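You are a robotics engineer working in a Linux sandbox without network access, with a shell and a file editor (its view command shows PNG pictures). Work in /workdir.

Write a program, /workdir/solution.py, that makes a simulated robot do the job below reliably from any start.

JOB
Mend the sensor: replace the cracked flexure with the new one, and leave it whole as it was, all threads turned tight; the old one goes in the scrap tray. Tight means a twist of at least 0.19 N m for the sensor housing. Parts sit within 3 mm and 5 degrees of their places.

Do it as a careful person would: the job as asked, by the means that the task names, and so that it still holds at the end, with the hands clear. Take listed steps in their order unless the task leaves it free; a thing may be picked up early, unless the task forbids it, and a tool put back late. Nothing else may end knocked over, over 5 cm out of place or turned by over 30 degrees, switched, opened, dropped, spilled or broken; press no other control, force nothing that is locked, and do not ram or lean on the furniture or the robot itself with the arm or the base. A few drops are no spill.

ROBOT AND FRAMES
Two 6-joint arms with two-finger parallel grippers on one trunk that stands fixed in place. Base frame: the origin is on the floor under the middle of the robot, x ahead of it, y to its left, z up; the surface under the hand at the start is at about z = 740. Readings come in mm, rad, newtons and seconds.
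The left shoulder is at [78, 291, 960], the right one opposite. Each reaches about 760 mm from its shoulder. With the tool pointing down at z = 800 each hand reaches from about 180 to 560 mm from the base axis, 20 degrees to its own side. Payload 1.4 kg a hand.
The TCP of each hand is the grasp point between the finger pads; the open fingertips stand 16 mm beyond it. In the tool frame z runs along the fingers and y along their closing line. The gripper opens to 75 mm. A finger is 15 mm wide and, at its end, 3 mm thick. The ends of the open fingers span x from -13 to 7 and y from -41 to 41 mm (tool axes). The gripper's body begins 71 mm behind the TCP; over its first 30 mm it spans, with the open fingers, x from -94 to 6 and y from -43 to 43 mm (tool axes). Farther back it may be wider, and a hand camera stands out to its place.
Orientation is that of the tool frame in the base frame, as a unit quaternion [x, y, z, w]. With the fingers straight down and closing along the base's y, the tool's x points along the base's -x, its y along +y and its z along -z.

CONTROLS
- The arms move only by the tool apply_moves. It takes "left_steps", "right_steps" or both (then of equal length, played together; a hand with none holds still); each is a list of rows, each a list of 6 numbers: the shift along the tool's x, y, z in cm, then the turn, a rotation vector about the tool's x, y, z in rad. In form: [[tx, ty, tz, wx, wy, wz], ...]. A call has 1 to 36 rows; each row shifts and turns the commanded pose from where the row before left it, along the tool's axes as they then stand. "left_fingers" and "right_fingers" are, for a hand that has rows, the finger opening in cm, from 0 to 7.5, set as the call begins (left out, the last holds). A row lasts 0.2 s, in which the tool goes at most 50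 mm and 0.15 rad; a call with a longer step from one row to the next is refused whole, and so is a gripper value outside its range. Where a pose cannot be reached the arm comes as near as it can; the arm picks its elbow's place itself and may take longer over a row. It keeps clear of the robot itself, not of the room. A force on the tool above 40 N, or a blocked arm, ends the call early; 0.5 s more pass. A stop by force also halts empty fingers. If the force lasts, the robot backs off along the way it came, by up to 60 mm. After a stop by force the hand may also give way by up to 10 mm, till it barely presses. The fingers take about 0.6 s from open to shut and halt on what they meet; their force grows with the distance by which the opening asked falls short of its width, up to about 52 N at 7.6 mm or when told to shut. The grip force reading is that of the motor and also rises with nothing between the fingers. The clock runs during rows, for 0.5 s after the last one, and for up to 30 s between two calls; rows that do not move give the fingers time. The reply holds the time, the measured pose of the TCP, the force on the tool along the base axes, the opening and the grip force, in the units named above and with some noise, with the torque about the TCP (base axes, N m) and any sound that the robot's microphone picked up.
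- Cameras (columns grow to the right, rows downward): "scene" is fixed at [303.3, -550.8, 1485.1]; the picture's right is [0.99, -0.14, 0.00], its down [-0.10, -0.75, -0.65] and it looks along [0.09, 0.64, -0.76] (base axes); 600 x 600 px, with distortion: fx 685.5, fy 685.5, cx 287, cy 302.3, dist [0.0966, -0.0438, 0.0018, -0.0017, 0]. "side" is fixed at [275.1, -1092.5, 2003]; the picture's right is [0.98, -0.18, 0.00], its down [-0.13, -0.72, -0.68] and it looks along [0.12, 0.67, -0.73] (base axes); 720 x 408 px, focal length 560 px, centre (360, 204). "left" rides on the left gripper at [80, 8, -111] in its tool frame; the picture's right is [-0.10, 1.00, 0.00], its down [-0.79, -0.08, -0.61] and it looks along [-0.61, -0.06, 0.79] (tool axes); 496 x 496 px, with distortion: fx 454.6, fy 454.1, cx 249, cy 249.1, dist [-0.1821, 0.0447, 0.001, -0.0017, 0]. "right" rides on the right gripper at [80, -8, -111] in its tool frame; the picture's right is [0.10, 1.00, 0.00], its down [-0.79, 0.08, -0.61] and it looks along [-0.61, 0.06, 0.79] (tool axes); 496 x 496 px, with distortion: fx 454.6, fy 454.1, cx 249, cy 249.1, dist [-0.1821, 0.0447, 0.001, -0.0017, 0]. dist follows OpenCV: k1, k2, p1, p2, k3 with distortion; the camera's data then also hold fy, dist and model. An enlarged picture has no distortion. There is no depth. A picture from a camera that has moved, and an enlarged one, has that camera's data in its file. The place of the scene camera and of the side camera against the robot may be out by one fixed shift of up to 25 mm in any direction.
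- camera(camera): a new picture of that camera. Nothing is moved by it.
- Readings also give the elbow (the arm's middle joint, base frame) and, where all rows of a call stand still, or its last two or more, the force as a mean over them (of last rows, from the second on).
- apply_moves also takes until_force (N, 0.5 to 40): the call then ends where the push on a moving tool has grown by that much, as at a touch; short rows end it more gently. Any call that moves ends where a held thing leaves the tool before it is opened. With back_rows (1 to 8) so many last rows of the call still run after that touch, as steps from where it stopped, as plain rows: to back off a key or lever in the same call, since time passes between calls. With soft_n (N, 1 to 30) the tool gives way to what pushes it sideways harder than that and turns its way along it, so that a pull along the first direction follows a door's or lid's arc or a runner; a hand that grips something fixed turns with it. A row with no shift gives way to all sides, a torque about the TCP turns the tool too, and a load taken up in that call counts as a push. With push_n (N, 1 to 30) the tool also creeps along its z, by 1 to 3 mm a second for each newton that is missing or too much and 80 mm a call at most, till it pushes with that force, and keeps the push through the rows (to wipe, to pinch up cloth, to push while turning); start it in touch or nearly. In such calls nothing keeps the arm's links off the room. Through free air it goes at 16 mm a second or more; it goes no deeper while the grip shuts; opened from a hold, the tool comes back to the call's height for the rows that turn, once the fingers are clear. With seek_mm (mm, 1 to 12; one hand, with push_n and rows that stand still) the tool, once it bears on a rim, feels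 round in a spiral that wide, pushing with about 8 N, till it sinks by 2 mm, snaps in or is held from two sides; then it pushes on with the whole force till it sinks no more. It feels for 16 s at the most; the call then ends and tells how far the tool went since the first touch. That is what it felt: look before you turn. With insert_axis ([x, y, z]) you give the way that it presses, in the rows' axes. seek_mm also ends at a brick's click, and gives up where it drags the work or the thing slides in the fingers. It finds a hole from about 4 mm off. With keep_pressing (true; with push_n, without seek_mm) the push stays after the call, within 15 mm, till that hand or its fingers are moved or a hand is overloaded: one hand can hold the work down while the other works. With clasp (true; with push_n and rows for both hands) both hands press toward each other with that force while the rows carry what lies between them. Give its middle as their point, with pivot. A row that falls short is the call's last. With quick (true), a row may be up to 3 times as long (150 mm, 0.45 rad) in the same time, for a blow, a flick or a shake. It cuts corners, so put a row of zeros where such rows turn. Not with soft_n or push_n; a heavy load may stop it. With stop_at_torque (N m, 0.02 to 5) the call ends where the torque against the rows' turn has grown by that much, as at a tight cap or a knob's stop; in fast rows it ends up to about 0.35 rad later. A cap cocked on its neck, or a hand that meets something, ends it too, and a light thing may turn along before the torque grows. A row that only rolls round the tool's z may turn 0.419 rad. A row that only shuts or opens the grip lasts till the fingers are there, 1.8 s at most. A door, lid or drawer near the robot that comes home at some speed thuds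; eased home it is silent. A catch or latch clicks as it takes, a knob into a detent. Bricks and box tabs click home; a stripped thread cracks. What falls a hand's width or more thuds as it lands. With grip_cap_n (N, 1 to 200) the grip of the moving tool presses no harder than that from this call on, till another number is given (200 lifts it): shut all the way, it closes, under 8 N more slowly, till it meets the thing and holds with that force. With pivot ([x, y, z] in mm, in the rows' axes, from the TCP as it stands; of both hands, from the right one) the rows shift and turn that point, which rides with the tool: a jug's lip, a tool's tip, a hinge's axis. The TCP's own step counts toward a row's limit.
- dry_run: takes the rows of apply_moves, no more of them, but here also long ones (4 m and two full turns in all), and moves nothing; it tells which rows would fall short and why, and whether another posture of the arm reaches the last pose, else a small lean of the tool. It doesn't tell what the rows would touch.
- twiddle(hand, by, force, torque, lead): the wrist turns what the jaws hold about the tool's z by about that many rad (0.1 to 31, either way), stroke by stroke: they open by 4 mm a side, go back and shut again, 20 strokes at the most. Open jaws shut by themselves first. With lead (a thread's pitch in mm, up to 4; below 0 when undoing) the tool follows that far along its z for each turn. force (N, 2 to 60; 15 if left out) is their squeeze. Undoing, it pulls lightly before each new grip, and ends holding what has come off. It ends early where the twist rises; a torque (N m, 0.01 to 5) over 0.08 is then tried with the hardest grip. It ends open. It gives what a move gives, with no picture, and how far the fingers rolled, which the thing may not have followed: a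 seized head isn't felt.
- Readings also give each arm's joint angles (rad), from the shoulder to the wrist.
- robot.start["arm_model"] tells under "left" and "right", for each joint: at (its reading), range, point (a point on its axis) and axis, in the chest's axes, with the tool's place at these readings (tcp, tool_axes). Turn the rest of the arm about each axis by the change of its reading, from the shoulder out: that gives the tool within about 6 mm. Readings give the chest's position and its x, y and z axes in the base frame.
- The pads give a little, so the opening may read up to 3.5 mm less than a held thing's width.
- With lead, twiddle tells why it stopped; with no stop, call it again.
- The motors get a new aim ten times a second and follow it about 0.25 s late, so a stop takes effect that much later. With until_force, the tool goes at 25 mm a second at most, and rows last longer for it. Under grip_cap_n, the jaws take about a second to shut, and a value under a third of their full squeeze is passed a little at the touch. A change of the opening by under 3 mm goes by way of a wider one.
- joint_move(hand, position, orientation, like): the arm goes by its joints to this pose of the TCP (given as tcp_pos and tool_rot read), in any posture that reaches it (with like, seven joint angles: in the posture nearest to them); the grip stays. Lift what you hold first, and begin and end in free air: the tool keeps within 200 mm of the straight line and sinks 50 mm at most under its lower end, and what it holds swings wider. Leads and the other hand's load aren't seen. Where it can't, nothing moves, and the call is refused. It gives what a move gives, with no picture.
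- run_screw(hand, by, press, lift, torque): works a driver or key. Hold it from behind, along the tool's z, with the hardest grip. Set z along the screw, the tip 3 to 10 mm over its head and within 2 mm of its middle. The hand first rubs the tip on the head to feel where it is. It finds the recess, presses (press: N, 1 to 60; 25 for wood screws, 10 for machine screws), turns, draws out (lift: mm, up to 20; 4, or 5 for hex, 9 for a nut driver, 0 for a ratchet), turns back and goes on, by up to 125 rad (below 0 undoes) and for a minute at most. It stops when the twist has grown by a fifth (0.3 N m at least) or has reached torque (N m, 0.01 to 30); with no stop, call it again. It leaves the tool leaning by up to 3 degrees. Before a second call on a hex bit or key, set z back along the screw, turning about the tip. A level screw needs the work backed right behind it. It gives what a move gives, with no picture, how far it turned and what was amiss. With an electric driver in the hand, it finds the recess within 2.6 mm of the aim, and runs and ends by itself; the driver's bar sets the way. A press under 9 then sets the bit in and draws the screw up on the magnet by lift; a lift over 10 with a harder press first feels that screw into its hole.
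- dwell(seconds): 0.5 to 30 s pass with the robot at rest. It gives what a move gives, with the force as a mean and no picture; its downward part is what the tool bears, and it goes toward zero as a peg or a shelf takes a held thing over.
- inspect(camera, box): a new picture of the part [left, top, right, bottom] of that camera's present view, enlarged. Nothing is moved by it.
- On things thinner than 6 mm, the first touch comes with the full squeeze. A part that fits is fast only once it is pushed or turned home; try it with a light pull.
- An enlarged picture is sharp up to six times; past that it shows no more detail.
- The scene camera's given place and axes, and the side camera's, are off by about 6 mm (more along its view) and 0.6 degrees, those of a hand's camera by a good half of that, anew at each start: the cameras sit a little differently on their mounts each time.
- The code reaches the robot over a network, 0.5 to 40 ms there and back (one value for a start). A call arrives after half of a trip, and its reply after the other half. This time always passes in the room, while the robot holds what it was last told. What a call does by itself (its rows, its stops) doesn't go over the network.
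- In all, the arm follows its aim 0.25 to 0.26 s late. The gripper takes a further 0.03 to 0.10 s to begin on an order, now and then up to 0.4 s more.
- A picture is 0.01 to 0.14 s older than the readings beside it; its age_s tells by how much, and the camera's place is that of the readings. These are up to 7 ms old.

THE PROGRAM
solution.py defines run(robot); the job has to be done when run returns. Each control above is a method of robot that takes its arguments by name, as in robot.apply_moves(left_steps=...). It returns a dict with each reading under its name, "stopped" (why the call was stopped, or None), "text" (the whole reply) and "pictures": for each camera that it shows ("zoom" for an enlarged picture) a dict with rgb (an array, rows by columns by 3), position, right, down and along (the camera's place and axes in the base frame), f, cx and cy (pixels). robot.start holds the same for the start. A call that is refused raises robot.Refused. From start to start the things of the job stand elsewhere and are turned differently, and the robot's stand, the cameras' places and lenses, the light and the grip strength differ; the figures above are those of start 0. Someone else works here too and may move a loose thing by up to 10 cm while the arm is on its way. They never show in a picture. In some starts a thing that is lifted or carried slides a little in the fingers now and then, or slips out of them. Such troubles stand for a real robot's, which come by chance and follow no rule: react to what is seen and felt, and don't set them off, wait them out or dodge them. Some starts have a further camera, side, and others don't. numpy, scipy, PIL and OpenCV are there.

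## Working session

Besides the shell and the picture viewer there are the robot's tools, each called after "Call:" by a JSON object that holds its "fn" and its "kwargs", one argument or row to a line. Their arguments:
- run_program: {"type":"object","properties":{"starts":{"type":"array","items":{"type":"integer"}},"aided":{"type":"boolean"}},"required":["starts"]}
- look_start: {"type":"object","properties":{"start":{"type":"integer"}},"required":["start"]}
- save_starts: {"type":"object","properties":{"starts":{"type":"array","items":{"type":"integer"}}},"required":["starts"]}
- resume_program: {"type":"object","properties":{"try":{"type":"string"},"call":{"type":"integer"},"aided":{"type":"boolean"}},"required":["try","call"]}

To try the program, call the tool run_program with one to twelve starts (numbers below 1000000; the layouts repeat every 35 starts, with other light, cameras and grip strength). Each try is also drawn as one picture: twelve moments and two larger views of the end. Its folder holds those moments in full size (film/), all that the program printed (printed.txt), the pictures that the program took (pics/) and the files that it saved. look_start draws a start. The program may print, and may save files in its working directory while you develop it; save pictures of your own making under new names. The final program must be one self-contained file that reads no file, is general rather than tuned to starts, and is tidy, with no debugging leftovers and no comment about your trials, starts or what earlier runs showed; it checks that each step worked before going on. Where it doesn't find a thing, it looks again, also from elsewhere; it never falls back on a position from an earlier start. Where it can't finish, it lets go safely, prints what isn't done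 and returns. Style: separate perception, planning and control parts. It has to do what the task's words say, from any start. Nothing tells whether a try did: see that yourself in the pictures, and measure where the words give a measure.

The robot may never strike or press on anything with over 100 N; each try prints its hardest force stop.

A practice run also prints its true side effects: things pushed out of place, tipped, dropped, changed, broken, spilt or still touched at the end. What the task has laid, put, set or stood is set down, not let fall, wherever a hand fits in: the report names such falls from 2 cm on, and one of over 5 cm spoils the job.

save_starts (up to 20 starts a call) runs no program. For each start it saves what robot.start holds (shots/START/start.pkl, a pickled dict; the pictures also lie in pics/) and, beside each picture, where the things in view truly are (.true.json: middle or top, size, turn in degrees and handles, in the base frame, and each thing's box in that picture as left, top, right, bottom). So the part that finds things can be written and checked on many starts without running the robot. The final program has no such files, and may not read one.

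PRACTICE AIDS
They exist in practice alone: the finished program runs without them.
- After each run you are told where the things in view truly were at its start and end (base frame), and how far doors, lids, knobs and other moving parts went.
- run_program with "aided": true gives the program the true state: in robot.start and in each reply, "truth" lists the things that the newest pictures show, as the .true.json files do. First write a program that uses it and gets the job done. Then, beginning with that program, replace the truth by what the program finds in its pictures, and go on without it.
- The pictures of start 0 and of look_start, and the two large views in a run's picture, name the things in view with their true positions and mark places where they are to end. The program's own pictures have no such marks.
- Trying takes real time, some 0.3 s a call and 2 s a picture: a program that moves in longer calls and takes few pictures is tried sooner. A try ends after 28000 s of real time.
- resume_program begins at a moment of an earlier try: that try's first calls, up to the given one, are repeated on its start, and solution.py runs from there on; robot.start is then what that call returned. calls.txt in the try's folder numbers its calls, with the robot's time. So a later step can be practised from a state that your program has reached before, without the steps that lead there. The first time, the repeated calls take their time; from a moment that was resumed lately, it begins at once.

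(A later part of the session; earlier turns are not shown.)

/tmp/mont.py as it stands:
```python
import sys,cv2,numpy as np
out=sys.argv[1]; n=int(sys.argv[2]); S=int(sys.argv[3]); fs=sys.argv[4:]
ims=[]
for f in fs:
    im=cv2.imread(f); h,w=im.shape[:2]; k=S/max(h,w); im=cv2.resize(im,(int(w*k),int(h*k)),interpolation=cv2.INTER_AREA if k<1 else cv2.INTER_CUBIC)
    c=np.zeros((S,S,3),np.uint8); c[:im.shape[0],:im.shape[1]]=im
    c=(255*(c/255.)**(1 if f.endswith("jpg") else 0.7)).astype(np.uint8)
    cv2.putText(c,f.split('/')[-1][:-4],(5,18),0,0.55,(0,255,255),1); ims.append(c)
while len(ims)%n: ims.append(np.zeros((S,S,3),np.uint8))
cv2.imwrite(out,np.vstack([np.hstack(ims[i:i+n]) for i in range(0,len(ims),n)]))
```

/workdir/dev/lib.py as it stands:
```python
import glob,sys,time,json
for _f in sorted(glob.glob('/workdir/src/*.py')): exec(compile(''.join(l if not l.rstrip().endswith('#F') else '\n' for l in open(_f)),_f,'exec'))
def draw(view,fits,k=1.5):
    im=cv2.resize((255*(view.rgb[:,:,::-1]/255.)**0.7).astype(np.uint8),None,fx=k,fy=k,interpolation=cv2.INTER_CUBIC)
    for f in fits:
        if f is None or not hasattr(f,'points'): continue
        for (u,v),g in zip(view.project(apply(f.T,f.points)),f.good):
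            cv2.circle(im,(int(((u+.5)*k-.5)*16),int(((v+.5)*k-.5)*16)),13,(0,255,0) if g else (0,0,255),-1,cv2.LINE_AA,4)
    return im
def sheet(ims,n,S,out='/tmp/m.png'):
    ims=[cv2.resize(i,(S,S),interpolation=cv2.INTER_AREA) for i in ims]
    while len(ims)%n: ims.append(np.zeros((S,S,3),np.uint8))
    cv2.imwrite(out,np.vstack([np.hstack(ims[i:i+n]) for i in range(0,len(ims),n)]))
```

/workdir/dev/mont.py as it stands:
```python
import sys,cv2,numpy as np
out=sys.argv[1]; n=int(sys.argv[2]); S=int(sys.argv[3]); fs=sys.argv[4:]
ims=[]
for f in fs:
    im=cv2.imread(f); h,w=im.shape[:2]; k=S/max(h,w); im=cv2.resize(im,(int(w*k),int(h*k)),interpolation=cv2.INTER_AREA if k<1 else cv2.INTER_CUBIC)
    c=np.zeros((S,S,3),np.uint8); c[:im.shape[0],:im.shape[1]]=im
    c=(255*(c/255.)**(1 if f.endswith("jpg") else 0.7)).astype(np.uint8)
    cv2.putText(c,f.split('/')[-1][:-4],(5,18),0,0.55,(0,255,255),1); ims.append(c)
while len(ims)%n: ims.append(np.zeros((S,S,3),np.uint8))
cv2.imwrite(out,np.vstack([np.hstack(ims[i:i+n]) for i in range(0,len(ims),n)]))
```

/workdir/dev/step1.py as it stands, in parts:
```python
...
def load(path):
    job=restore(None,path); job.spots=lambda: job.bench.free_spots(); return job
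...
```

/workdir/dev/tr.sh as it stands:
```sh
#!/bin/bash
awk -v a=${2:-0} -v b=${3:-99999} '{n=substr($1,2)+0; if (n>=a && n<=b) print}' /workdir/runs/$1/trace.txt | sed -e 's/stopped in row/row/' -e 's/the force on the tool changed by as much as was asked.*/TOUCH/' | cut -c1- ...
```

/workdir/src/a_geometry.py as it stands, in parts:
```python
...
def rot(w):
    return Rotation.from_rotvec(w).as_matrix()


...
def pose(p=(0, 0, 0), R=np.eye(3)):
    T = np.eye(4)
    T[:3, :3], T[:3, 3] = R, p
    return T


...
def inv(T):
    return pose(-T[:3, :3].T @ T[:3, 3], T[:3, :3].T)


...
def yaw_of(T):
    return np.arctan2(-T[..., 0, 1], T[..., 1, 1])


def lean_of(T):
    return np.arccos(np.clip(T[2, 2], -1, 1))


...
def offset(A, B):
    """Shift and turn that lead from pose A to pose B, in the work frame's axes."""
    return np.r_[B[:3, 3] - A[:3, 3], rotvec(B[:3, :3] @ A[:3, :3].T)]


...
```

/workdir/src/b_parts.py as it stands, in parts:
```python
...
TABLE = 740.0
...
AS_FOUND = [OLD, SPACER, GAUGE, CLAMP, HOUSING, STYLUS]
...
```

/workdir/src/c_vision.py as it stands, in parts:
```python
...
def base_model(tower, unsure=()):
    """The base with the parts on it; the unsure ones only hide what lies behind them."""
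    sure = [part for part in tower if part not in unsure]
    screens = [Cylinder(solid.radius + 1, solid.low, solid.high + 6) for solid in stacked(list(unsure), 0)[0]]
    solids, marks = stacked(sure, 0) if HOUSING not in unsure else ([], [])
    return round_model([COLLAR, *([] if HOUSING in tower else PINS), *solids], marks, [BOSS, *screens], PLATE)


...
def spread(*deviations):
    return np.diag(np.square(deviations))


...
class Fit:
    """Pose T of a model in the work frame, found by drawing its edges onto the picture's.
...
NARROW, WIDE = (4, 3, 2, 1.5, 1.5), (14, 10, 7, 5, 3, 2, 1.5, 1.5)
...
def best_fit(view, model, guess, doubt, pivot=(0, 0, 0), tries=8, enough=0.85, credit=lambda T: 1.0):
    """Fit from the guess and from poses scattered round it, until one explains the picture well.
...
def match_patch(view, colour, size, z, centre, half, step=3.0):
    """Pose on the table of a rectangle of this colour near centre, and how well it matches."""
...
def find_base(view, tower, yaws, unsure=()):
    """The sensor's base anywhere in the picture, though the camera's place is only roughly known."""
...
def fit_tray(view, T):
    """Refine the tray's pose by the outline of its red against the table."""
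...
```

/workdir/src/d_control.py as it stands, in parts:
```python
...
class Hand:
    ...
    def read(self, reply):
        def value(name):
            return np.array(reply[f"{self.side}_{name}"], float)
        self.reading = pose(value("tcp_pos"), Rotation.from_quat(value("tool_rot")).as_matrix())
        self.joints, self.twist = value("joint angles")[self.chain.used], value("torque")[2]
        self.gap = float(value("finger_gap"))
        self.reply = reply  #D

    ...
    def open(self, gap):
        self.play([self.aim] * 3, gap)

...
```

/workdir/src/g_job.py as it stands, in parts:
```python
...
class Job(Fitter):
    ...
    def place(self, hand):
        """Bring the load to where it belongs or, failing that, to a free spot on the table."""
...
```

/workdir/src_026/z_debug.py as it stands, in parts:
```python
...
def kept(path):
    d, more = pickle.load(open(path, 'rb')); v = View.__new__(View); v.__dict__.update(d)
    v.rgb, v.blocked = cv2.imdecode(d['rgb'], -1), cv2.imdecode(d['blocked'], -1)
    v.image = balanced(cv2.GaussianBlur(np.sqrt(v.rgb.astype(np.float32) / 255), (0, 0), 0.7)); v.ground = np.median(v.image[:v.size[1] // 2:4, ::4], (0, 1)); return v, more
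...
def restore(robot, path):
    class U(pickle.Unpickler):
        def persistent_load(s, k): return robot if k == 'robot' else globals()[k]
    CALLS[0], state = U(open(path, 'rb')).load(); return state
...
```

View /tmp/m.png

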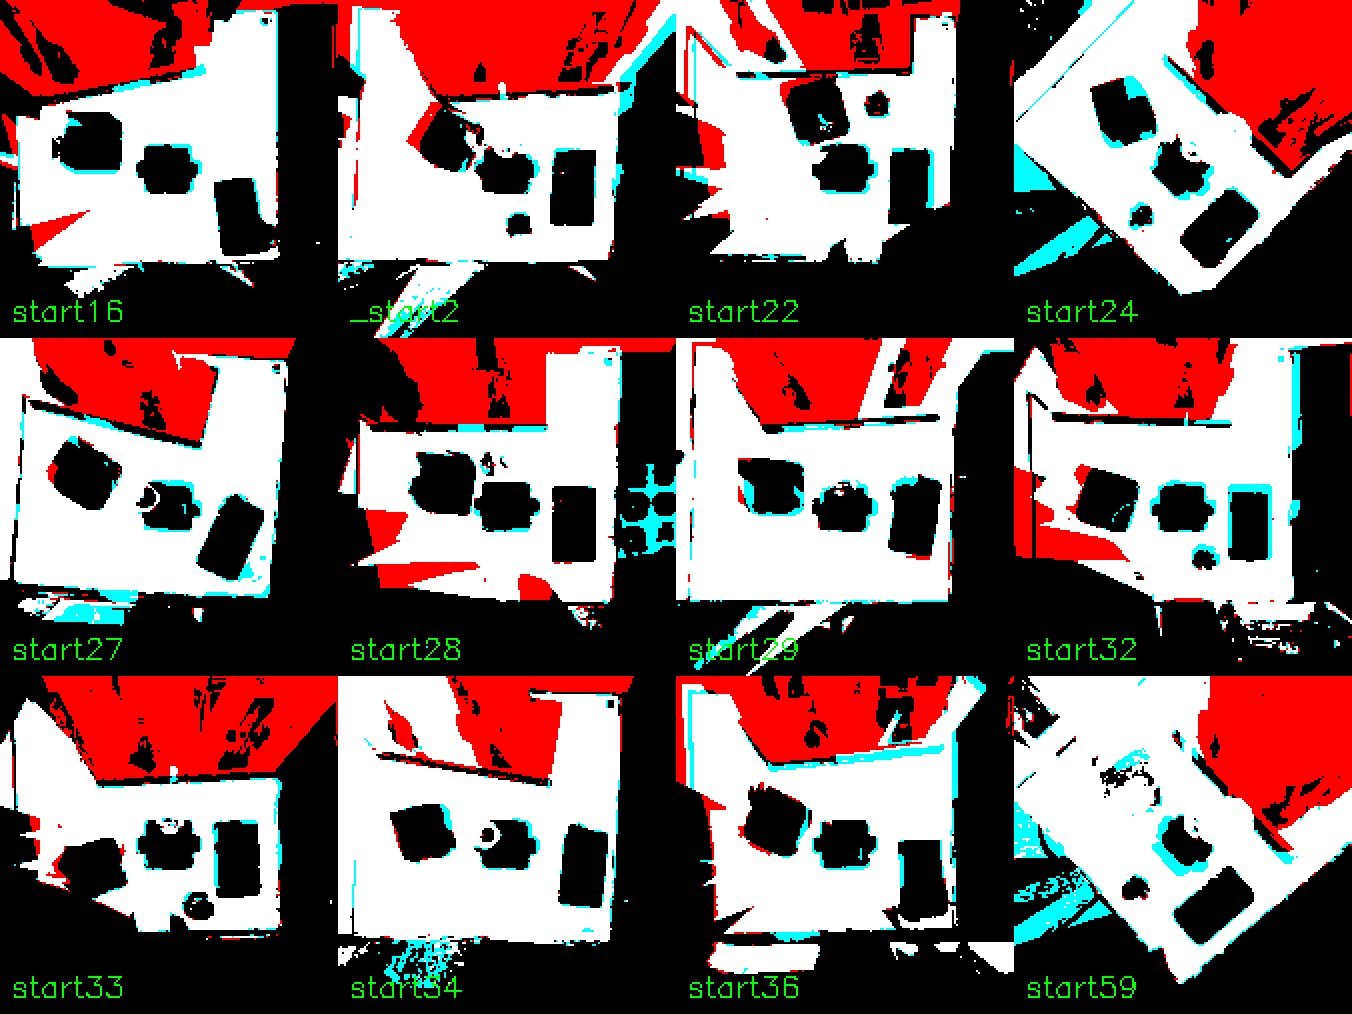

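```bash
cd /workdir; awk '{n=substr($1,2)+0; if (n<=53) print}' runs/028_start59/log.txt | grep -v -E "mount|clue" | sed -e 's/  */ /g' -e 's/noise.*//' | cut -c1-170; ls runs/028_start59/dbg | head -50 | tr '\n' ' '
```

```text
[0 0s 10] find base left ((0.2781065088757396), 141, ([503.62, 237.98, 740.06]))
[0 0s 18] find base right ((0.43386243386243384), 164, ([ 395.03, -262.03, 717.25]))
[2 8s 26] viewpoint left [400. 40. 740.] 0.15 [310.8 115.78 940.66]
[5 11s 35] find base left ((0.7679180887372014), 225, ([ 508.67, -184.83, 737.63]))
[5 11s 35] === STEP ['cracked flexure', 'brass spacer', 'gauge board', 'pressure ring', 'housing', 'stylus'] [('new flexure', None)] [None, None]
[5 11s 35] viewpoint left [ 508.67 -184.83 765. ] 0.74 [ 448.86 -117.07 863.05]
[8 17s 49] base 0.98 498
[8 17s 49] learn left [-29.83 24.14 3.47 -1.75 -1.13 -2.2 ] surprise 7.91 
[8 17s 53] viewpoint left [ 508.67 -184.83 765. ] 101.66 [ 469.89 -185.6 892.55]
[8 17s 53] viewpoint left [ 508.67 -184.83 765. ] 100.67 [ 519.58 -128.49 885.33]
[8 17s 53] viewpoint left [ 508.67 -184.83 765. ] 101.32 [ 476.23 -163.57 892.55]
[8 17s 54] viewpoint left [ 508.67 -184.83 765. ] 100.36 [ 499.9 -110.63 875.41]
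[8 17s 54] viewpoint left [424.26 -85.97 740. ] 0.59 [359.88 -10.56 916.5 ]
[11 22s 63] base 0.98 492
[11 22s 63] learn left [ 2.08 -0.5 1.85 0.2 -0.9 -0.24] surprise 7.63 
[11 22s 64] viewpoint left [ 508.67 -184.83 765. ] 100.52 [ 459.54 -128.54 875.42]
[11 22s 64] viewpoint left [ 508.67 -184.83 765. ] 101.66 [ 469.9 -185.59 892.56]
[11 22s 64] viewpoint left [ 508.67 -184.83 765. ] 100.67 [ 519.59 -128.49 885.34]
[11 22s 64] viewpoint left [ 508.67 -184.83 765. ] 101.32 [ 476.24 -163.56 892.56]
[11 22s 64] viewpoint left [ 508.67 -184.83 765. ] 100.36 [ 499.91 -110.63 875.42]
[11 22s 64] viewpoint left [401.47 -70.06 738.06] 0.60 [379.51 -46.55 806.22]
[14 26s 71] base 1.00 304
[14 26s 71] learn left [ 0.61 2.24 -0.46 0.06 0.07 0.24] surprise 3.12 
[14 26s 71] observe new flexure 0.87 221 [-0.65 0.75 1.59 0.1 -0.29 0.75] TRUTH [426.0, -96.0, 746.0] yaw -109.0 tilt 0 mine [400.8 -69.3 745.7] yaw -23 lean 0.3
[14 26s 71] viewpoint left [ 508.67 -184.83 765. ] 100.52 [ 459.55 -128.53 875.43]
[14 26s 71] viewpoint left [ 508.67 -184.83 765. ] 101.66 [ 469.89 -185.58 892.57]
[14 26s 71] viewpoint left [ 508.67 -184.83 765. ] 100.67 [ 519.6 -128.49 885.35]
[14 26s 71] viewpoint left [ 508.67 -184.83 765. ] 101.32 [ 476.24 -163.55 892.57]
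[14 26s 71] viewpoint left [ 508.67 -184.83 765. ] 100.36 [ 499.92 -110.62 875.43]
[14 26s 71] viewpoint left [ 352.95 -258.69 740. ] 2.78 [ 312.93 -177.65 838.02]
[17 29s 78] base 1.00 79
[17 29s 78] learn left [-5.21 1.05 -0.67 -0.13 0.03 -0.08] surprise 4.15 
[17 29s 79] board 0.90 [ 355.95 -261.69 740. ] socket 0.93 260 [ 356.91 -262.11 739.1 ]
[17 29s 79] viewpoint left [ 305.73 -239.76 740. ] 0.89 [ 258.76 -124.56 899.73]
[20 32s 85] base 1.00 162
[20 32s 85] learn left [ 0.88 1.57 -2.19 0.1 -0.68 0.37] surprise 6.54 
[20 32s 85] viewpoint left [594.73 6.98 740. ] 0.60 [488.11 71.09 899.72]
[23 36s 92] base 0.87 162
[23 36s 92] learn left [ 3.11 -0.21 -2.99 -0.51 0.22 -0.27] surprise 1.75 
[25 40s 97] viewpoint right [ 508.67 -184.83 765. ] 0.15 [ 436.07 -205.79 876.23]
[28 44s 104] base 0.98 480
[28 44s 104] learn right [-37.39 27.46 7.97 2.24 -4.4 -5.42] surprise 13.50 
[28 44s 104] viewpoint right [ 508.67 -184.83 765. ] 0.68 [ 472.03 -229.95 886.25]
[31 48s 112] base 0.95 473
[31 48s 112] learn right [ 2.49 -1.55 -5.46 1.04 -0.27 -0.02] surprise 8.20 
[31 48s 112] viewpoint right [ 508.67 -184.83 765. ] 0.43 [ 461.1 -151.4 886.23]
[34 52s 120] base 0.95 479
[34 52s 120] learn right [ 1.2 1.09 -1.24 -0.32 0.34 -0.33] surprise 2.40 
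[34 52s 120] viewpoint right [ 508.67 -184.83 765. ] 0.70 [ 460.26 -217.04 886.22]
[37 56s 127] base 0.94 473
[37 56s 127] learn right [ 0.19 -0.75 -0.05 0.21 -0.09 0.01] surprise 0.57 
[37 56s 127] viewpoint right [665.67 -71.22 740. ] 2.50 [ 580.95 -105.41 838.61]
[40 60s 134] site tray 0.58 56 [ -9.8 -10.02 -3.12 -2.45 0.91 -5.38]
[40 60s 134] viewpoint right [592.92 -83.75 740. ] 0.90 [517.8 -92.23 851.15]
[43 63s 140] base 0.53 72
[43 63s 140] site tray 0.29 35 [ 18.34 10.64 4.67 0.57 0.75 -15.89]
[43 63s 140] viewpoint right [666.35 -36.75 740. ] 100.15 [613.82 -61.76 861.19]
[43 63s 140] viewpoint right [ 424.84 -348.46 740. ] 0.15 [ 325.19 -340.2 917.32]
[46 68s 147] base 0.98 252
[46 68s 147] learn right [ 1.64 -0.5 3.27 -0.29 0.2 -0.02] surprise 1.22 
[46 68s 148] viewpoint right [862.5 -34.67 740. ] 100.15 [807.93 -54.84 861.19]
[46 68s 148] viewpoint right [ 683.41 -127.68 740. ] 1.05 [ 542.25 -171.8 879.88]
[49 72s 153] base 0.91 116
[49 72s 153] learn right [-0.98 0.6 -0.34 -0.18 0.22 -0.02] surprise 1.14 
[49 72s 154] viewpoint right [639.95 -59.41 740. ] 1.05 [556.34 -96.28 838.59]
[52 74s 159] site tray 1.00 140 [ 9.32 -1.65 2.19 0.11 0.72 -2.15]
[52 74s 159] === STEP ['cracked flexure', 'brass spacer', 'gauge board', 'pressure ring', 'housing', 'stylus'] [('new flexure', ([400.8, -69.3, 739.7]))] [None, None]
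[52 74s 159] hems in 0.15 0.15
[52 74s 159] grasp stylus 1.00 right 20.05
0000_001_find.jpg 0000_002_find.jpg 0005_003_find.jpg 0008_004_base.jpg 0008_005_clue.jpg 0011_006_base.jpg 0011_007_clue.jpg 0014_008_base.jpg 0014_009_clue.jpg 0014_010_observe.jpg 0017_011_base.jpg 0017_012_socket.jpg 0020_013_base.jpg 0023_014_base.jpg 0028_015_base.jpg 0031_016_base.jpg 0034_017_base.jpg 0037_018_base.jpg 0040_019_nobase.jpg 0040_020_tray.jpg 0043_021_base.jpg 0043_022_tray.jpg 0046_023_base.jpg 0049_024_base.jpg 0052_025_nobase.jpg 0052_026_tray.jpg 0055_027_base.jpg 0057_028_base.jpg 0059_029_base.jpg 0065_030_held.jpg 0065_031_base.jpg 0068_032_held.jpg 0068_033_base.jpg 0068_034_spares.jpg 0070_035_held.jpg 0070_036_nobase.jpg 0070_037_spares.jpg 0076_038_base.jpg 0076_039_observe.jpg 0079_040_base.jpg 0082_041_base.jpg 0085_042_base.jpg 0087_043_base.jpg 0089_044_base.jpg 0096_045_base.jpg 0103_046_base.jpg 0141_047_held.jpg 0141_048_base.jpg 0144_049_held.jpg 0144_050_nobase.jpg 
```

```bash
cd /workdir; python dev/mont.py /tmp/m.png 3 500 runs/028_start59/dbg/{0000_002_find,0037_018_base,0040_020_tray,0043_021_base,0043_022_tray,0052_026_tray}.jpg; grep "clue tray" runs/028_start59/log.txt | head -20
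```

```text
[8 17s 53]   clue tray 0.32 [639.11 -75.94 740.  ]
[11 22s 64]   clue tray 0.37 [640.95 -42.69 740.  ]
[14 26s 71]   clue tray 0.14 [598.81 -96.27 740.  ]
[17 29s 78]   clue tray 0.16 [ 291.1  -538.85  740.  ]
[20 32s 85]   clue tray 0.15 [ 219.56 -491.09  740.  ]
[23 36s 92]   clue tray 0.63 [665.67 -71.22 740.  ]
[28 44s 104]   clue tray 0.66 [679.05 -51.83 740.  ]
[31 48s 112]   clue tray 0.62 [666.35 -36.75 740.  ]
[34 52s 120]   clue tray 0.40 [641.96 -63.05 740.  ]
[37 56s 127]   clue tray 0.65 [667.9  -46.81 740.  ]
[40 60s 134]   clue tray 0.64 [592.92 -83.75 740.  ]
[43 63s 140]   clue tray 0.62 [862.5  -34.67 740.  ]
[46 68s 147]   clue tray 0.15 [ 627.85 -193.42  740.  ]
[49 72s 153]   clue tray 0.69 [639.95 -59.41 740.  ]
[52 74s 159]   clue tray 0.67 [641.42 -57.96 740.  ]
```

View /tmp/m.png

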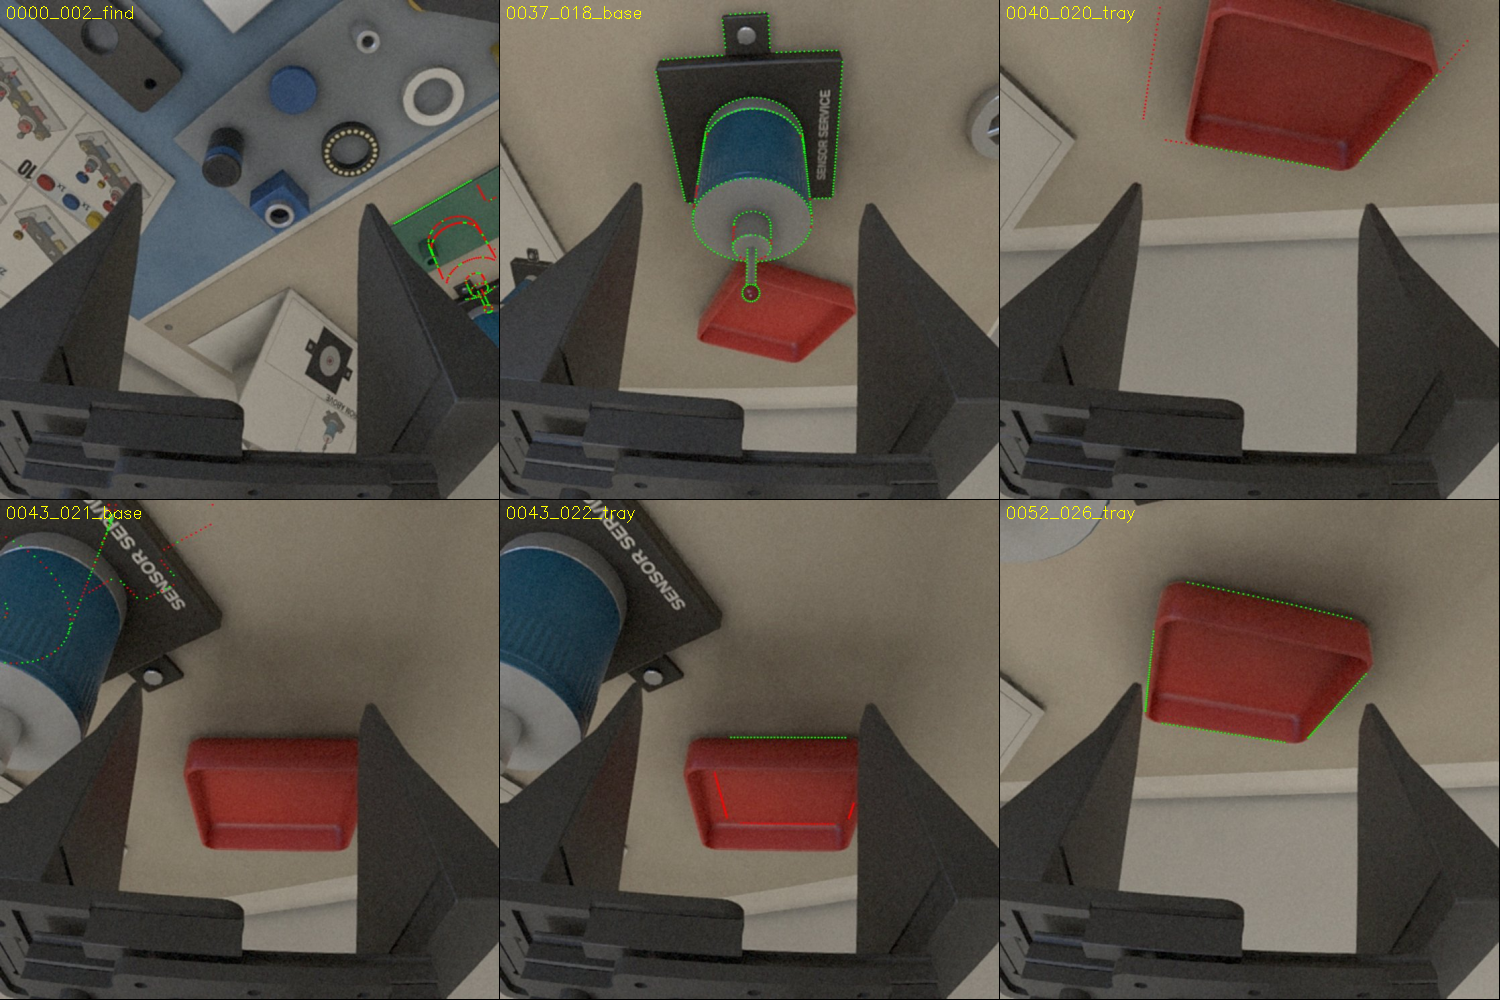

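```bash
cd /workdir; dev/tr.sh 028_start59 33 53; sed -n 36,45p runs/028_start59/calls.txt | cut -c1-200; ls runs/028_start59/pics | head -40 | tr '\n' ' '
```

```text
[33 52s] r n=17 fingers=7.5 p=[ 461.8 -152.3  885.5] lag=[ 0.5 -0.7 -0.8  0.4  0.2  0.4] yaw=-37 F=[-3.0, -0.6, -2.0] T=[0.07, -0.01, 0.04] gap=74.9  
[36 56s] r n=14 fingers=7.5 p=[ 461.2 -217.6  884. ] lag=[ 0.7 -0.5 -2.2 -0.2  0.2 -0.5] yaw=31 F=[-0.3, 0.4, -1.3] T=[0.0, -0.04, -0.04] gap=74.9  
[39 60s] r n=14 fingers=7.5 p=[ 579.3 -106.5  836.6] lag=[-2.  -1.4 -1.6 -0.2  1.2  0.4] yaw=21 F=[7.9, 2.3, -0.2] T=[0.05, 0.02, 0.03] gap=74.9  
[42 63s] r n=9 fingers=7.5 p=[522.2 -92.7 853.8] lag=[ 4.2  0.1  2.3  0.7 -0.8  0.3] yaw=5 F=[-9.1, -4.2, -1.4] T=[0.07, 0.02, 0.07] gap=74.9  
[45 68s] r n=17 fingers=7.5 p=[ 328.3 -339.7  916.5] lag=[ 2.6  0.8 -0.9  0.4  0.1 -0.3] yaw=-8 F=[1.3, 0.6, -0.7] T=[0.02, -0.05, -0.02] gap=74.9  
[48 72s] r n=13 fingers=7.5 p=[ 543.6 -170.6  880.6] lag=[ 1.1  1.3  0.8 -0.2 -0.  -0.5] yaw=15 F=[3.4, 1.4, 1.9] T=[0.01, 0.03, -0.05] gap=74.9  
[51 74s] r n=7 fingers=7.5 p=[557.2 -97.  840.8] lag=[ 0.7 -0.7  2.2  0.1  0.  -0.2] yaw=22 F=[0.3, 1.4, 0.5] T=[-0.01, 0.04, -0.01] gap=74.9  
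36 56.2 s apply_moves
37 56.2 s camera
38 56.8 s dry_run
39 60.1 s apply_moves
40 60.2 s camera
41 60.7 s dry_run
42 63.1 s apply_moves
43 63.1 s camera
44 64.0 s dry_run
45 68.0 s apply_moves
000_left.json 000_left.png 000_right.json 000_right.png 000_scene.json 000_scene.png 000_side.json 000_side.png 006_left.json 006_left.png 010_left.json 010_left.png 014_left.json 014_left.png 018_left.json 018_left.png 021_left.json 021_left.png 025_left.json 025_left.png 028_left.json 028_left.png 034_right.json 034_right.png 038_right.json 038_right.png 041_right.json 041_right.png 045_right.json 045_right.png 049_right.json 049_right.png 052_right.json 052_right.png 056_right.json 056_right.png 059_right.json 059_right.png 063_right.json 063_right.png 
```

```bash
cd /workdir; cat > /tmp/t.py <<'E'
exec(open('/workdir/dev/lib.py').read())
def note(*a): pass
d='/workdir/runs/028_start59/'
job=restore(None,d+'states/52.pkl'); b=job.bench
for n,k in ((34,41),(37,45),(40,49),(43,52),(46,56),(49,59),(52,63)):
    v,m=kept(d+'views/%04d_sight.pkl'%n); j=json.load(open(d+'pics/%03d_right.json'%k))
    P=pose(j['position'],np.array([j['right'],j['down'],j['along']]).T)
    print(n,j.get('age_s'),'believed - read',offset(P,v.place)*DEG, 'cam',v.place[:3,3].round(), 'pitch', np.degrees(lean_of(m['tool']@pose(R=rot([np.pi,0,0])))))
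    if n==43:
        f=find_base(v,AS_FOUND,yaw_of(b.base)+np.array([-.12,0,.12])); print(f.share,f.count,offset(b.base,f.T)*DEG)
        f=best_fit(v,base_model(AS_FOUND),b.base,spread(15,15,15,.1,.1,.1),tries=60,enough=.9);print(f.share,f.count,offset(b.base,f.T)*DEG)
    if n in(40,43):
        f=fit_tray(v,b.tray); print(f.share,f.count,offset(b.tray,f.T)*DEG)
        print(match_patch(v,"red",(55,55),TABLE+12,b.tray[:3,3],70))
E
python /tmp/t.py
```

```text
34 0.082 believed - read [-37.51  25.75   4.02   2.38  -4.15  -5.48] cam [374. -99. 981.] pitch 11.099654630828516
37 0.1 believed - read [-52.45  21.68  -1.65   2.    -4.24  -5.64] cam [ 378. -278.  980.] pitch 11.243392672717636
40 0.085 believed - read [-39.74  16.01   2.38   2.45  -3.79  -5.1 ] cam [ 466. -160.  900.] pitch 27.437083347659268
0.0 16 [ 0.02 -0.11 -0.    0.   -0.    0.29]
(array([[  1.  ,  -0.09,   0.  , 595.27],
       [  0.09,   1.  ,   0.  , -82.06],
       [  0.  ,   0.  ,   1.  , 740.  ],
       [  0.  ,   0.  ,   0.  ,   1.  ]]), np.float32(0.6283877))
43 0.087 believed - read [-36.96  22.97   1.92   2.74  -3.9   -5.37] cam [ 406. -113.  931.] pitch 20.972936357262423
0.4648241206030151 185 [ 68.36  22.7  -29.84  -2.11   1.06  -8.77]
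0.4534412955465587 112 [16.65 12.43  0.75 -3.    1.25 -7.46]
0.0 2 [-0.03  0.1  -0.    0.   -0.01 -0.66]
(array([[  0.98,  -0.17,   0.  , 730.27],
       [  0.17,   0.98,   0.  , -55.06],
       [  0.  ,   0.  ,   1.  , 740.  ],
       [  0.  ,   0.  ,   0.  ,   1.  ]]), np.float32(0.5977911))
46 0.07 believed - read [-59.38  33.43  -3.13   0.64  -4.69  -5.63] cam [ 225. -336. 1012.] pitch 11.287332782314753
49 0.091 believed - read [-44.84  18.99   1.68   2.15  -4.19  -5.17] cam [ 424. -212.  941.] pitch 28.60728928358093
52 0.071 believed - read [-40.18  19.     1.95   2.54  -3.66  -5.04] cam [ 444. -154.  901.] pitch 28.672001459660965
```

```bash
cd /workdir; cat > /tmp/t.py <<'E'
exec(open('/workdir/dev/lib.py').read())
def note(*a): pass
d='/workdir/runs/028_start59/'
job=restore(None,d+'states/52.pkl'); b=job.bench
v,m=kept(d+'views/0043_sight.pkl'); P0=v.place.copy(); res=[]
for a in np.arange(-.3,.31,.04):
  for c in (-.1,-.05,0,.05,.1):
    v.place=P0@pose(R=rot([a,c,0]))
    f=Fit(v,base_model(AS_FOUND),b.base,spread(15,15,15,.1,.1,.1),WIDE); res.append((f.merit,f.share,f.count,a,c,offset(P0,b.base@inv(f.T)@v.place)*DEG,f,v.place))
res.sort(key=lambda r:-r[0])
for r in res[:4]: print(r[:6])
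v.place=res[0][7]; ims=[draw(v,[res[0][6]])]; 
v.place=P0; f=Fit(v,base_model(AS_FOUND),b.base,spread(.01,.01,.01,1e-4,1e-4,1e-4),(1,)); ims.append(draw(v,[f]))
ims.append(cv2.imread(d+'pics/052_right.png')); ims.append(cv2.imread(d+'pics/049_right.png'))
sheet(ims,2,600)
E
python /tmp/t.py; cat runs/028_start59/pics/052_right.json | tr -d ' \n' | cut -c1-500
```

```text
(np.float64(201.65520249979707), np.float64(0.9684684684684685), 215, np.float64(0.25999999999999973), 0, array([-20.27,  -5.3 , -19.46,  -1.73,   4.92,  -0.18]))
(np.float64(198.85447609771936), np.float64(0.963963963963964), 214, np.float64(0.2199999999999998), 0, array([-20.31,  -5.32, -19.48,  -1.73,   4.91,  -0.17]))
(np.float64(42.193227040816325), np.float64(0.5321428571428571), 149, np.float64(0.2199999999999998), -0.05, array([ 0.2 , -7.56, 14.2 ,  0.65, 13.46, -1.38]))
(np.float64(40.560101135164025), np.float64(0.5270758122743683), 146, np.float64(0.17999999999999977), -0.05, array([11.84,  2.85,  5.97,  1.81, 12.11, -9.19]))
{"position":[443.4,-136.2,928.8],"right":[-0.2764,0.9593,-0.0578],"down":[0.5495,0.207,0.8095],"along":[0.7884,0.1921,-0.5844],"f":454.6,"cx":249.0,"cy":249.1,"fy":454.1,"dist":[-0.1821,0.0447,0.001,-0.0017,0],"model":"radial","age_s":0.087}
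```

View /tmp/m.png

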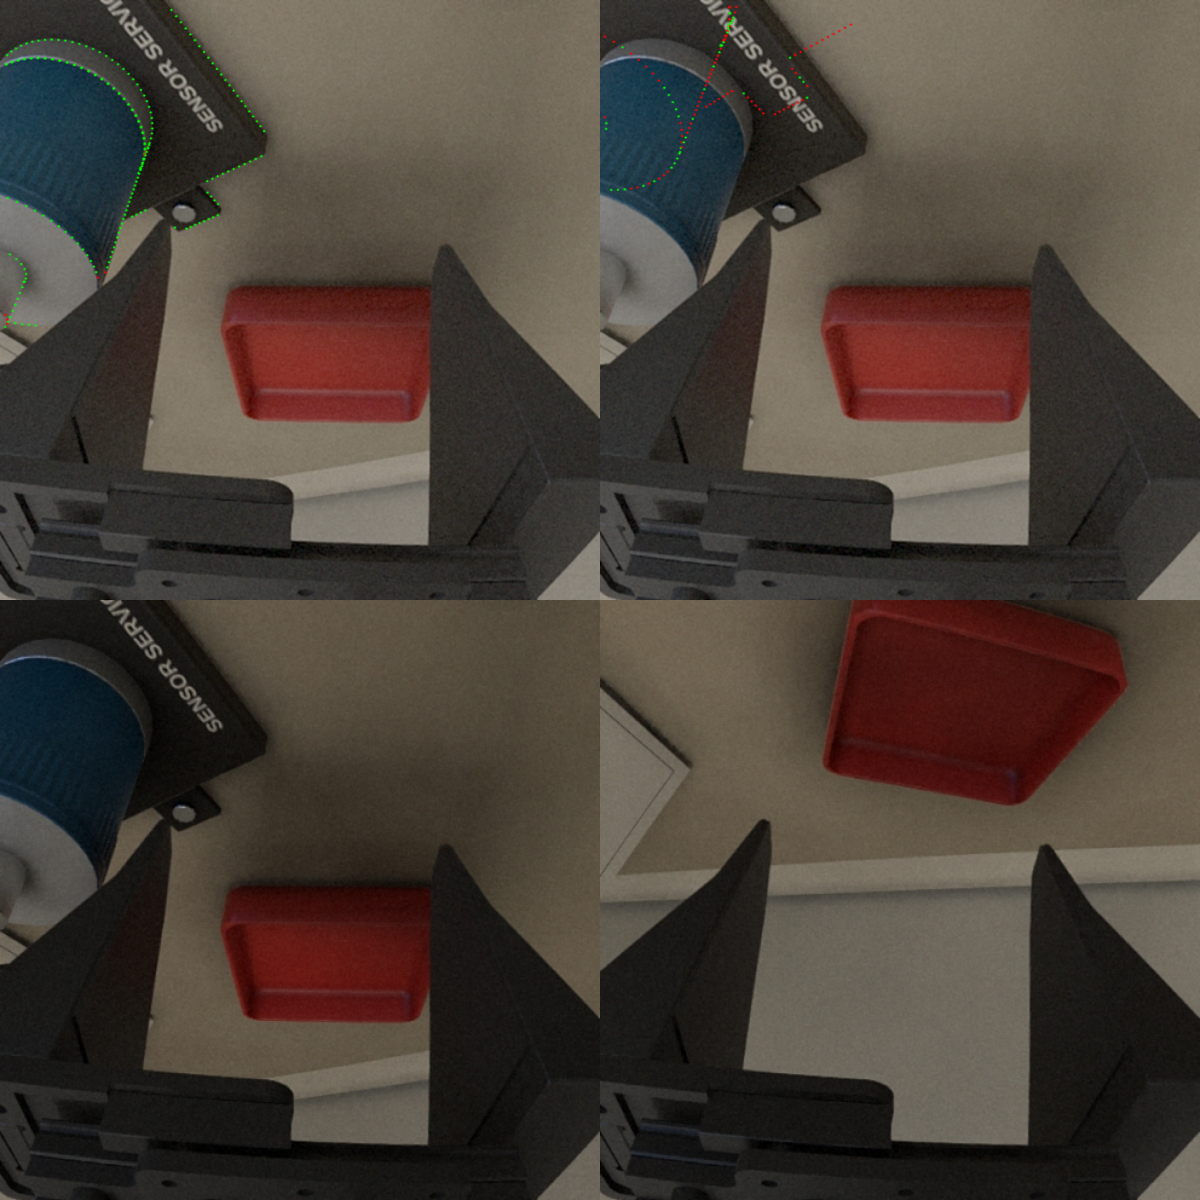

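```bash
cd /workdir; cat > solution.py <<'E'
import numpy as np, time
def run(robot):
    for k in range(24):
        r=robot.camera(camera='right'); im=np.asarray(r['pictures']['right']['rgb']).astype(float)
        red=(im[...,0]>2*im[...,1]+10); ys,xs=np.nonzero(red)
        print(r.get('time_s'),r['pictures']['right'].get('age_s'),np.percentile(ys,99).round(1),r['pictures']['right']['position'],r.get('right_joint angles'),r.get('right_force'))
        time.sleep(0.06 if k<16 else 0.5)
E
```

```text
(no output)
```

Call:
{"fn": "resume_program", "kwargs": {
  "try": "028_start59",
  "call": 39
}}

```text
start 59: the program ran to its end; ended at 66 s after 24 calls; force stops 0; side effects: none; picture: runs/031_start59/film.png
truly, at the start (base frame, mm): new flexure middle [426.0, -96.0, 746.0], turned -109.0 degrees; stylus middle [541.0, -202.0, 821.0], turned -135.0 degrees; sensor housing middle [541.0, -202.0, 793.0], turned -135.0 degrees; scrap tray top [669.0, -66.0, 744.0], turned -163.0 degrees; spacer middle [209.0, -442.0, 761.0], turned -135.0 degrees; long lens middle [322.0, -548.0, 774.0], turned -135.0 degrees; lens cap middle [264.0, -493.0, 752.0], turned -135.0 degrees; knurled nut middle [170.0, -403.0, 754.0], turned -135.0 degrees; grey projector board middle [262.0, -431.0, 748.0], turned -135.0 degrees; ring light middle [317.0, -433.0, 752.0], turned -135.0 degrees; camera head base middle [74.0, -598.0, 772.0], turned -135.0 degrees; diffuser ring middle [254.0, -371.0, 751.0], turned -135.0 degrees; camera middle [377.0, -493.0, 766.0], turned -135.0 degrees; face plate middle [177.0, -700.0, 760.0], turned -135.0 degrees; face plate rest middle [177.0, -700.0, 748.0], turned -135.0 degrees; pattern projector middle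 [201.0, -308.0, 771.0], turned -135.0 degrees
truly, at the end (base frame, mm): new flexure middle [426.0, -96.0, 746.0], turned -109.0 degrees; stylus middle [541.0, -202.0, 821.0], turned -135.0 degrees; sensor housing middle [541.0, -202.0, 793.0], turned -135.0 degrees; scrap tray top [669.0, -66.0, 744.0], turned -163.0 degrees; scrap tray middle [669.0, -66.0, 752.0], turned -163.0 degrees; force sensor leaflet middle [732.0, -379.0, 873.0], turned -133.0 degrees; green spares board middle [396.0, -290.0, 758.0], turned -135.0 degrees; ring light middle [317.0, -433.0, 752.0], turned -135.0 degrees; diffuser ring middle [254.0, -371.0, 751.0], turned -135.0 degrees; camera middle [377.0, -493.0, 766.0], turned -135.0 degrees
None 0.085 160.0 [ 505.4 -176.5  897.5] None None
None 0.092 162.0 [ 506.2 -176.2  897.4] None None
None 0.102 169.0 [ 507.7 -175.5  898.8] None None
None 0.089 187.0 [ 506.5 -175.7  897.2] None None
None 0.099 196.0 [ 508.2 -175.   899.6] None None
None 0.1 196.0 [ 509.7 -174.6  899.5] None None
None 0.087 212.0 [ 508.6 -175.1  896.9] None None
None 0.097 225.0 [ 507.6 -175.4  897. ] None None
None 0.097 227.0 [ 507.4 -175.5  897.1] None None
None 0.084 228.0 [ 507.4 -175.5  897.2] None None
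None 0.085 228.0 [ 507.4 -175.5  897.2] None None
None 0.085 228.0 [ 507.4 -175.5  897.2] None None
None 0.095 228.0 [ 507.4 -175.5  897.2] None None
None 0.072 228.0 [ 507.4 -175.5  897.2] None None
None 0.083 228.0 [ 507.4 -175.5  897.2] None None
None 0.093 228.0 [ 507.4 -175.5  897.2] None None
None 0.103 228.0 [ 507.4 -175.5  897.2] None None
None 0.078 228.0 [ 507.4 -175.5  897.2] None None
None 0.096 228.0 [ 507.4 -175.5  897.2] None None
None 0.091 228.0 [ 507.4 -175.5  897.2] None None
None 0.076 228.0 [ 507.4 -175.5  897.2] None None
None 0.084 228.0 [ 507.4 -175.5  897.2] None None
None 0.103 228.0 [ 507.4 -175.4  897.2] None None
None 0.097 228.0 [ 507.4 -175.4  897.2] None None
```

```bash
cd /workdir; cat runs/031_start59/printed.txt | cut -c1-200
```

```text
None 0.085 160.0 [ 505.4 -176.5  897.5] None None
None 0.092 162.0 [ 506.2 -176.2  897.4] None None
None 0.102 169.0 [ 507.7 -175.5  898.8] None None
None 0.089 187.0 [ 506.5 -175.7  897.2] None None
None 0.099 196.0 [ 508.2 -175.   899.6] None None
None 0.1 196.0 [ 509.7 -174.6  899.5] None None
None 0.087 212.0 [ 508.6 -175.1  896.9] None None
None 0.097 225.0 [ 507.6 -175.4  897. ] None None
None 0.097 227.0 [ 507.4 -175.5  897.1] None None
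None 0.084 228.0 [ 507.4 -175.5  897.2] None None
None 0.085 228.0 [ 507.4 -175.5  897.2] None None
None 0.085 228.0 [ 507.4 -175.5  897.2] None None
None 0.095 228.0 [ 507.4 -175.5  897.2] None None
None 0.072 228.0 [ 507.4 -175.5  897.2] None None
None 0.083 228.0 [ 507.4 -175.5  897.2] None None
None 0.093 228.0 [ 507.4 -175.5  897.2] None None
None 0.103 228.0 [ 507.4 -175.5  897.2] None None
None 0.078 228.0 [ 507.4 -175.5  897.2] None None
None 0.096 228.0 [ 507.4 -175.5  897.2] None None
None 0.091 228.0 [ 507.4 -175.5  897.2] None None
None 0.076 228.0 [ 507.4 -175.5  897.2] None None
None 0.084 228.0 [ 507.4 -175.5  897.2] None None
None 0.103 228.0 [ 507.4 -175.4  897.2] None None
None 0.097 228.0 [ 507.4 -175.4  897.2] None None
```

```bash
cd /workdir; cat > solution.py <<'E'
import numpy as np, time, cv2
def shot(robot):
    im=np.asarray(robot.camera(camera='right')['pictures']['right']['rgb']).astype(float)
    red=np.clip(im[...,0]/(im[...,1]+10)-1.5,0,0.3); red[:, :]=cv2.GaussianBlur(red,(0,0),1.5); col=red[:,200:330].max(1); ys=np.nonzero(col>0.15)[0]
    return ys.max() if len(ys) else -1
def run(robot):
    time.sleep(2)
    q=np.array(robot.start['right_joint angles']); print(q)
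    from scipy.spatial.transform import Rotation
    R=Rotation.from_quat(robot.start['right_tool_rot']).as_matrix(); way=R.T@np.array([-.93,-.36,0])
    for dist,n in ((6,2),(-6,2),(6,4),(-6,4),(6,8),(-6,8),(6,4),(9,3),(-9,3),(9,6),(-9,6)):
        t0=robot.dwell(seconds=0.5)['time_s']
        r=robot.apply_moves(right_steps=[[*(way*dist/n),0,0,0]]*n+[[0]*6]); q2=np.array(r['right_joint angles']); ys=[]
        for k in range(4): ys.append(int(shot(robot))); time.sleep(0.25 if k<2 else 1)
        print(dist,n,'t %.1f'%(r['time_s']-t0),'dq',(q2-q).round(2),'elbow',q2[3],'F',r['right_force'],ys); q=q2
E
```

```text
(no output)
```

Call:
{"fn": "resume_program", "kwargs": {
  "try": "028_start59",
  "call": 39
}}

```text
start 59: the program ran to its end; ended at 121 s after 66 calls; force stops 0; side effects: sensor housing is still touched; picture: runs/032_start59/film.png
truly, at the start (base frame, mm): new flexure middle [426.0, -96.0, 746.0], turned -109.0 degrees; stylus middle [541.0, -202.0, 821.0], turned -135.0 degrees; sensor housing middle [541.0, -202.0, 793.0], turned -135.0 degrees; scrap tray top [669.0, -66.0, 744.0], turned -163.0 degrees; spacer middle [209.0, -442.0, 761.0], turned -135.0 degrees; long lens middle [322.0, -548.0, 774.0], turned -135.0 degrees; lens cap middle [264.0, -493.0, 752.0], turned -135.0 degrees; knurled nut middle [170.0, -403.0, 754.0], turned -135.0 degrees; grey projector board middle [262.0, -431.0, 748.0], turned -135.0 degrees; ring light middle [317.0, -433.0, 752.0], turned -135.0 degrees; camera head base middle [74.0, -598.0, 772.0], turned -135.0 degrees; diffuser ring middle [254.0, -371.0, 751.0], turned -135.0 degrees; camera middle [377.0, -493.0, 766.0], turned -135.0 degrees; face plate middle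 [177.0, -700.0, 760.0], turned -135.0 degrees; face plate rest middle [177.0, -700.0, 748.0], turned -135.0 degrees; pattern projector middle [201.0, -308.0, 771.0], turned -135.0 degrees
truly, at the end (base frame, mm): new flexure middle [426.0, -96.0, 746.0], turned -109.0 degrees; stylus middle [541.0, -202.0, 821.0], turned -134.0 degrees; sensor housing middle [541.0, -202.0, 793.0], turned -130.0 degrees; scrap tray top [669.0, -66.0, 744.0], turned -163.0 degrees; green spares board middle [396.0, -290.0, 758.0], turned -135.0 degrees; scrap tray middle [669.0, -66.0, 752.0], turned -163.0 degrees; force sensor leaflet middle [732.0, -379.0, 873.0], turned -133.0 degrees; diffuser ring middle [254.0, -371.0, 751.0], turned -135.0 degrees; ring light middle [317.0, -433.0, 752.0], turned -135.0 degrees; camera middle [377.0, -493.0, 766.0], turned -135.0 degrees; grey projector board middle [262.0, -431.0, 748.0], turned -135.0 degrees; spacer middle [209.0, -442.0, 761.0], turned -135.0 degrees; lens cap middle [264.0, -493.0, 752.0], turned -135.0 degrees; long lens middle [322.0, -548.0, 774.0], turned -135.0 degrees
[ 0.318  1.285  0.     0.407  1.058  1.525 -0.136]
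6 2 t 1.3 dq [ 0.   -0.46  0.    0.83 -0.57  0.01 -0.03] elbow 1.239 F [1.5, 1.4, 11.0] [272, 279, 282, 263]
-6 2 t 1.1 dq [-0.    0.44  0.   -0.78  0.54 -0.01  0.03] elbow 0.459 F [10.5, 3.4, -1.1] [194, 170, 147, 211]
6 4 t 1.5 dq [ 0.   -0.44  0.    0.77 -0.56 -0.   -0.05] elbow 1.23 F [2.3, 3.1, 12.8] [272, 280, 283, 268]
-6 4 t 1.5 dq [ 0.    0.42  0.   -0.74  0.55  0.01  0.05] elbow 0.485 F [10.3, 4.1, -1.5] [189, 166, 173, 246]
6 8 t 2.4 dq [-0.01 -0.4   0.    0.76 -0.44 -0.02 -0.02] elbow 1.25 F [-3.6, -0.7, -0.7] [286, 285, 270, 270]
-6 8 t 2.4 dq [ 0.01  0.4   0.   -0.77  0.44  0.01  0.02] elbow 0.48 F [10.8, 3.2, 0.0] [188, 178, 203, 251]
6 4 t 1.5 dq [-0.   -0.42  0.    0.75 -0.53 -0.   -0.04] elbow 1.234 F [1.5, 2.3, 6.6] [279, 282, 285, 263]
9 3 t 1.3 dq [-0.01 -0.3   0.    0.56 -0.11 -0.01  0.02] elbow 1.799 F [4.4, 2.3, -1.3] [299, 300, 300, 300]
-9 3 t 1.3 dq [ 0.01  0.29  0.   -0.56  0.52  0.04  0.07] elbow 1.234 F [-19.4, -4.2, 22.3] [362, 362, 362, 362]
9 6 t 1.9 dq [-0.01 -0.29  0.    0.57 -0.5  -0.03 -0.05] elbow 1.801 F [3.7, 1.4, 0.5] [307, 307, 307, 307]
-9 6 t 2.0 dq [ 0.01  0.29  0.   -0.56  0.51  0.03  0.05] elbow 1.241 F [-20.5, -3.9, 23.8] [366, 366, 366, 366]
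```

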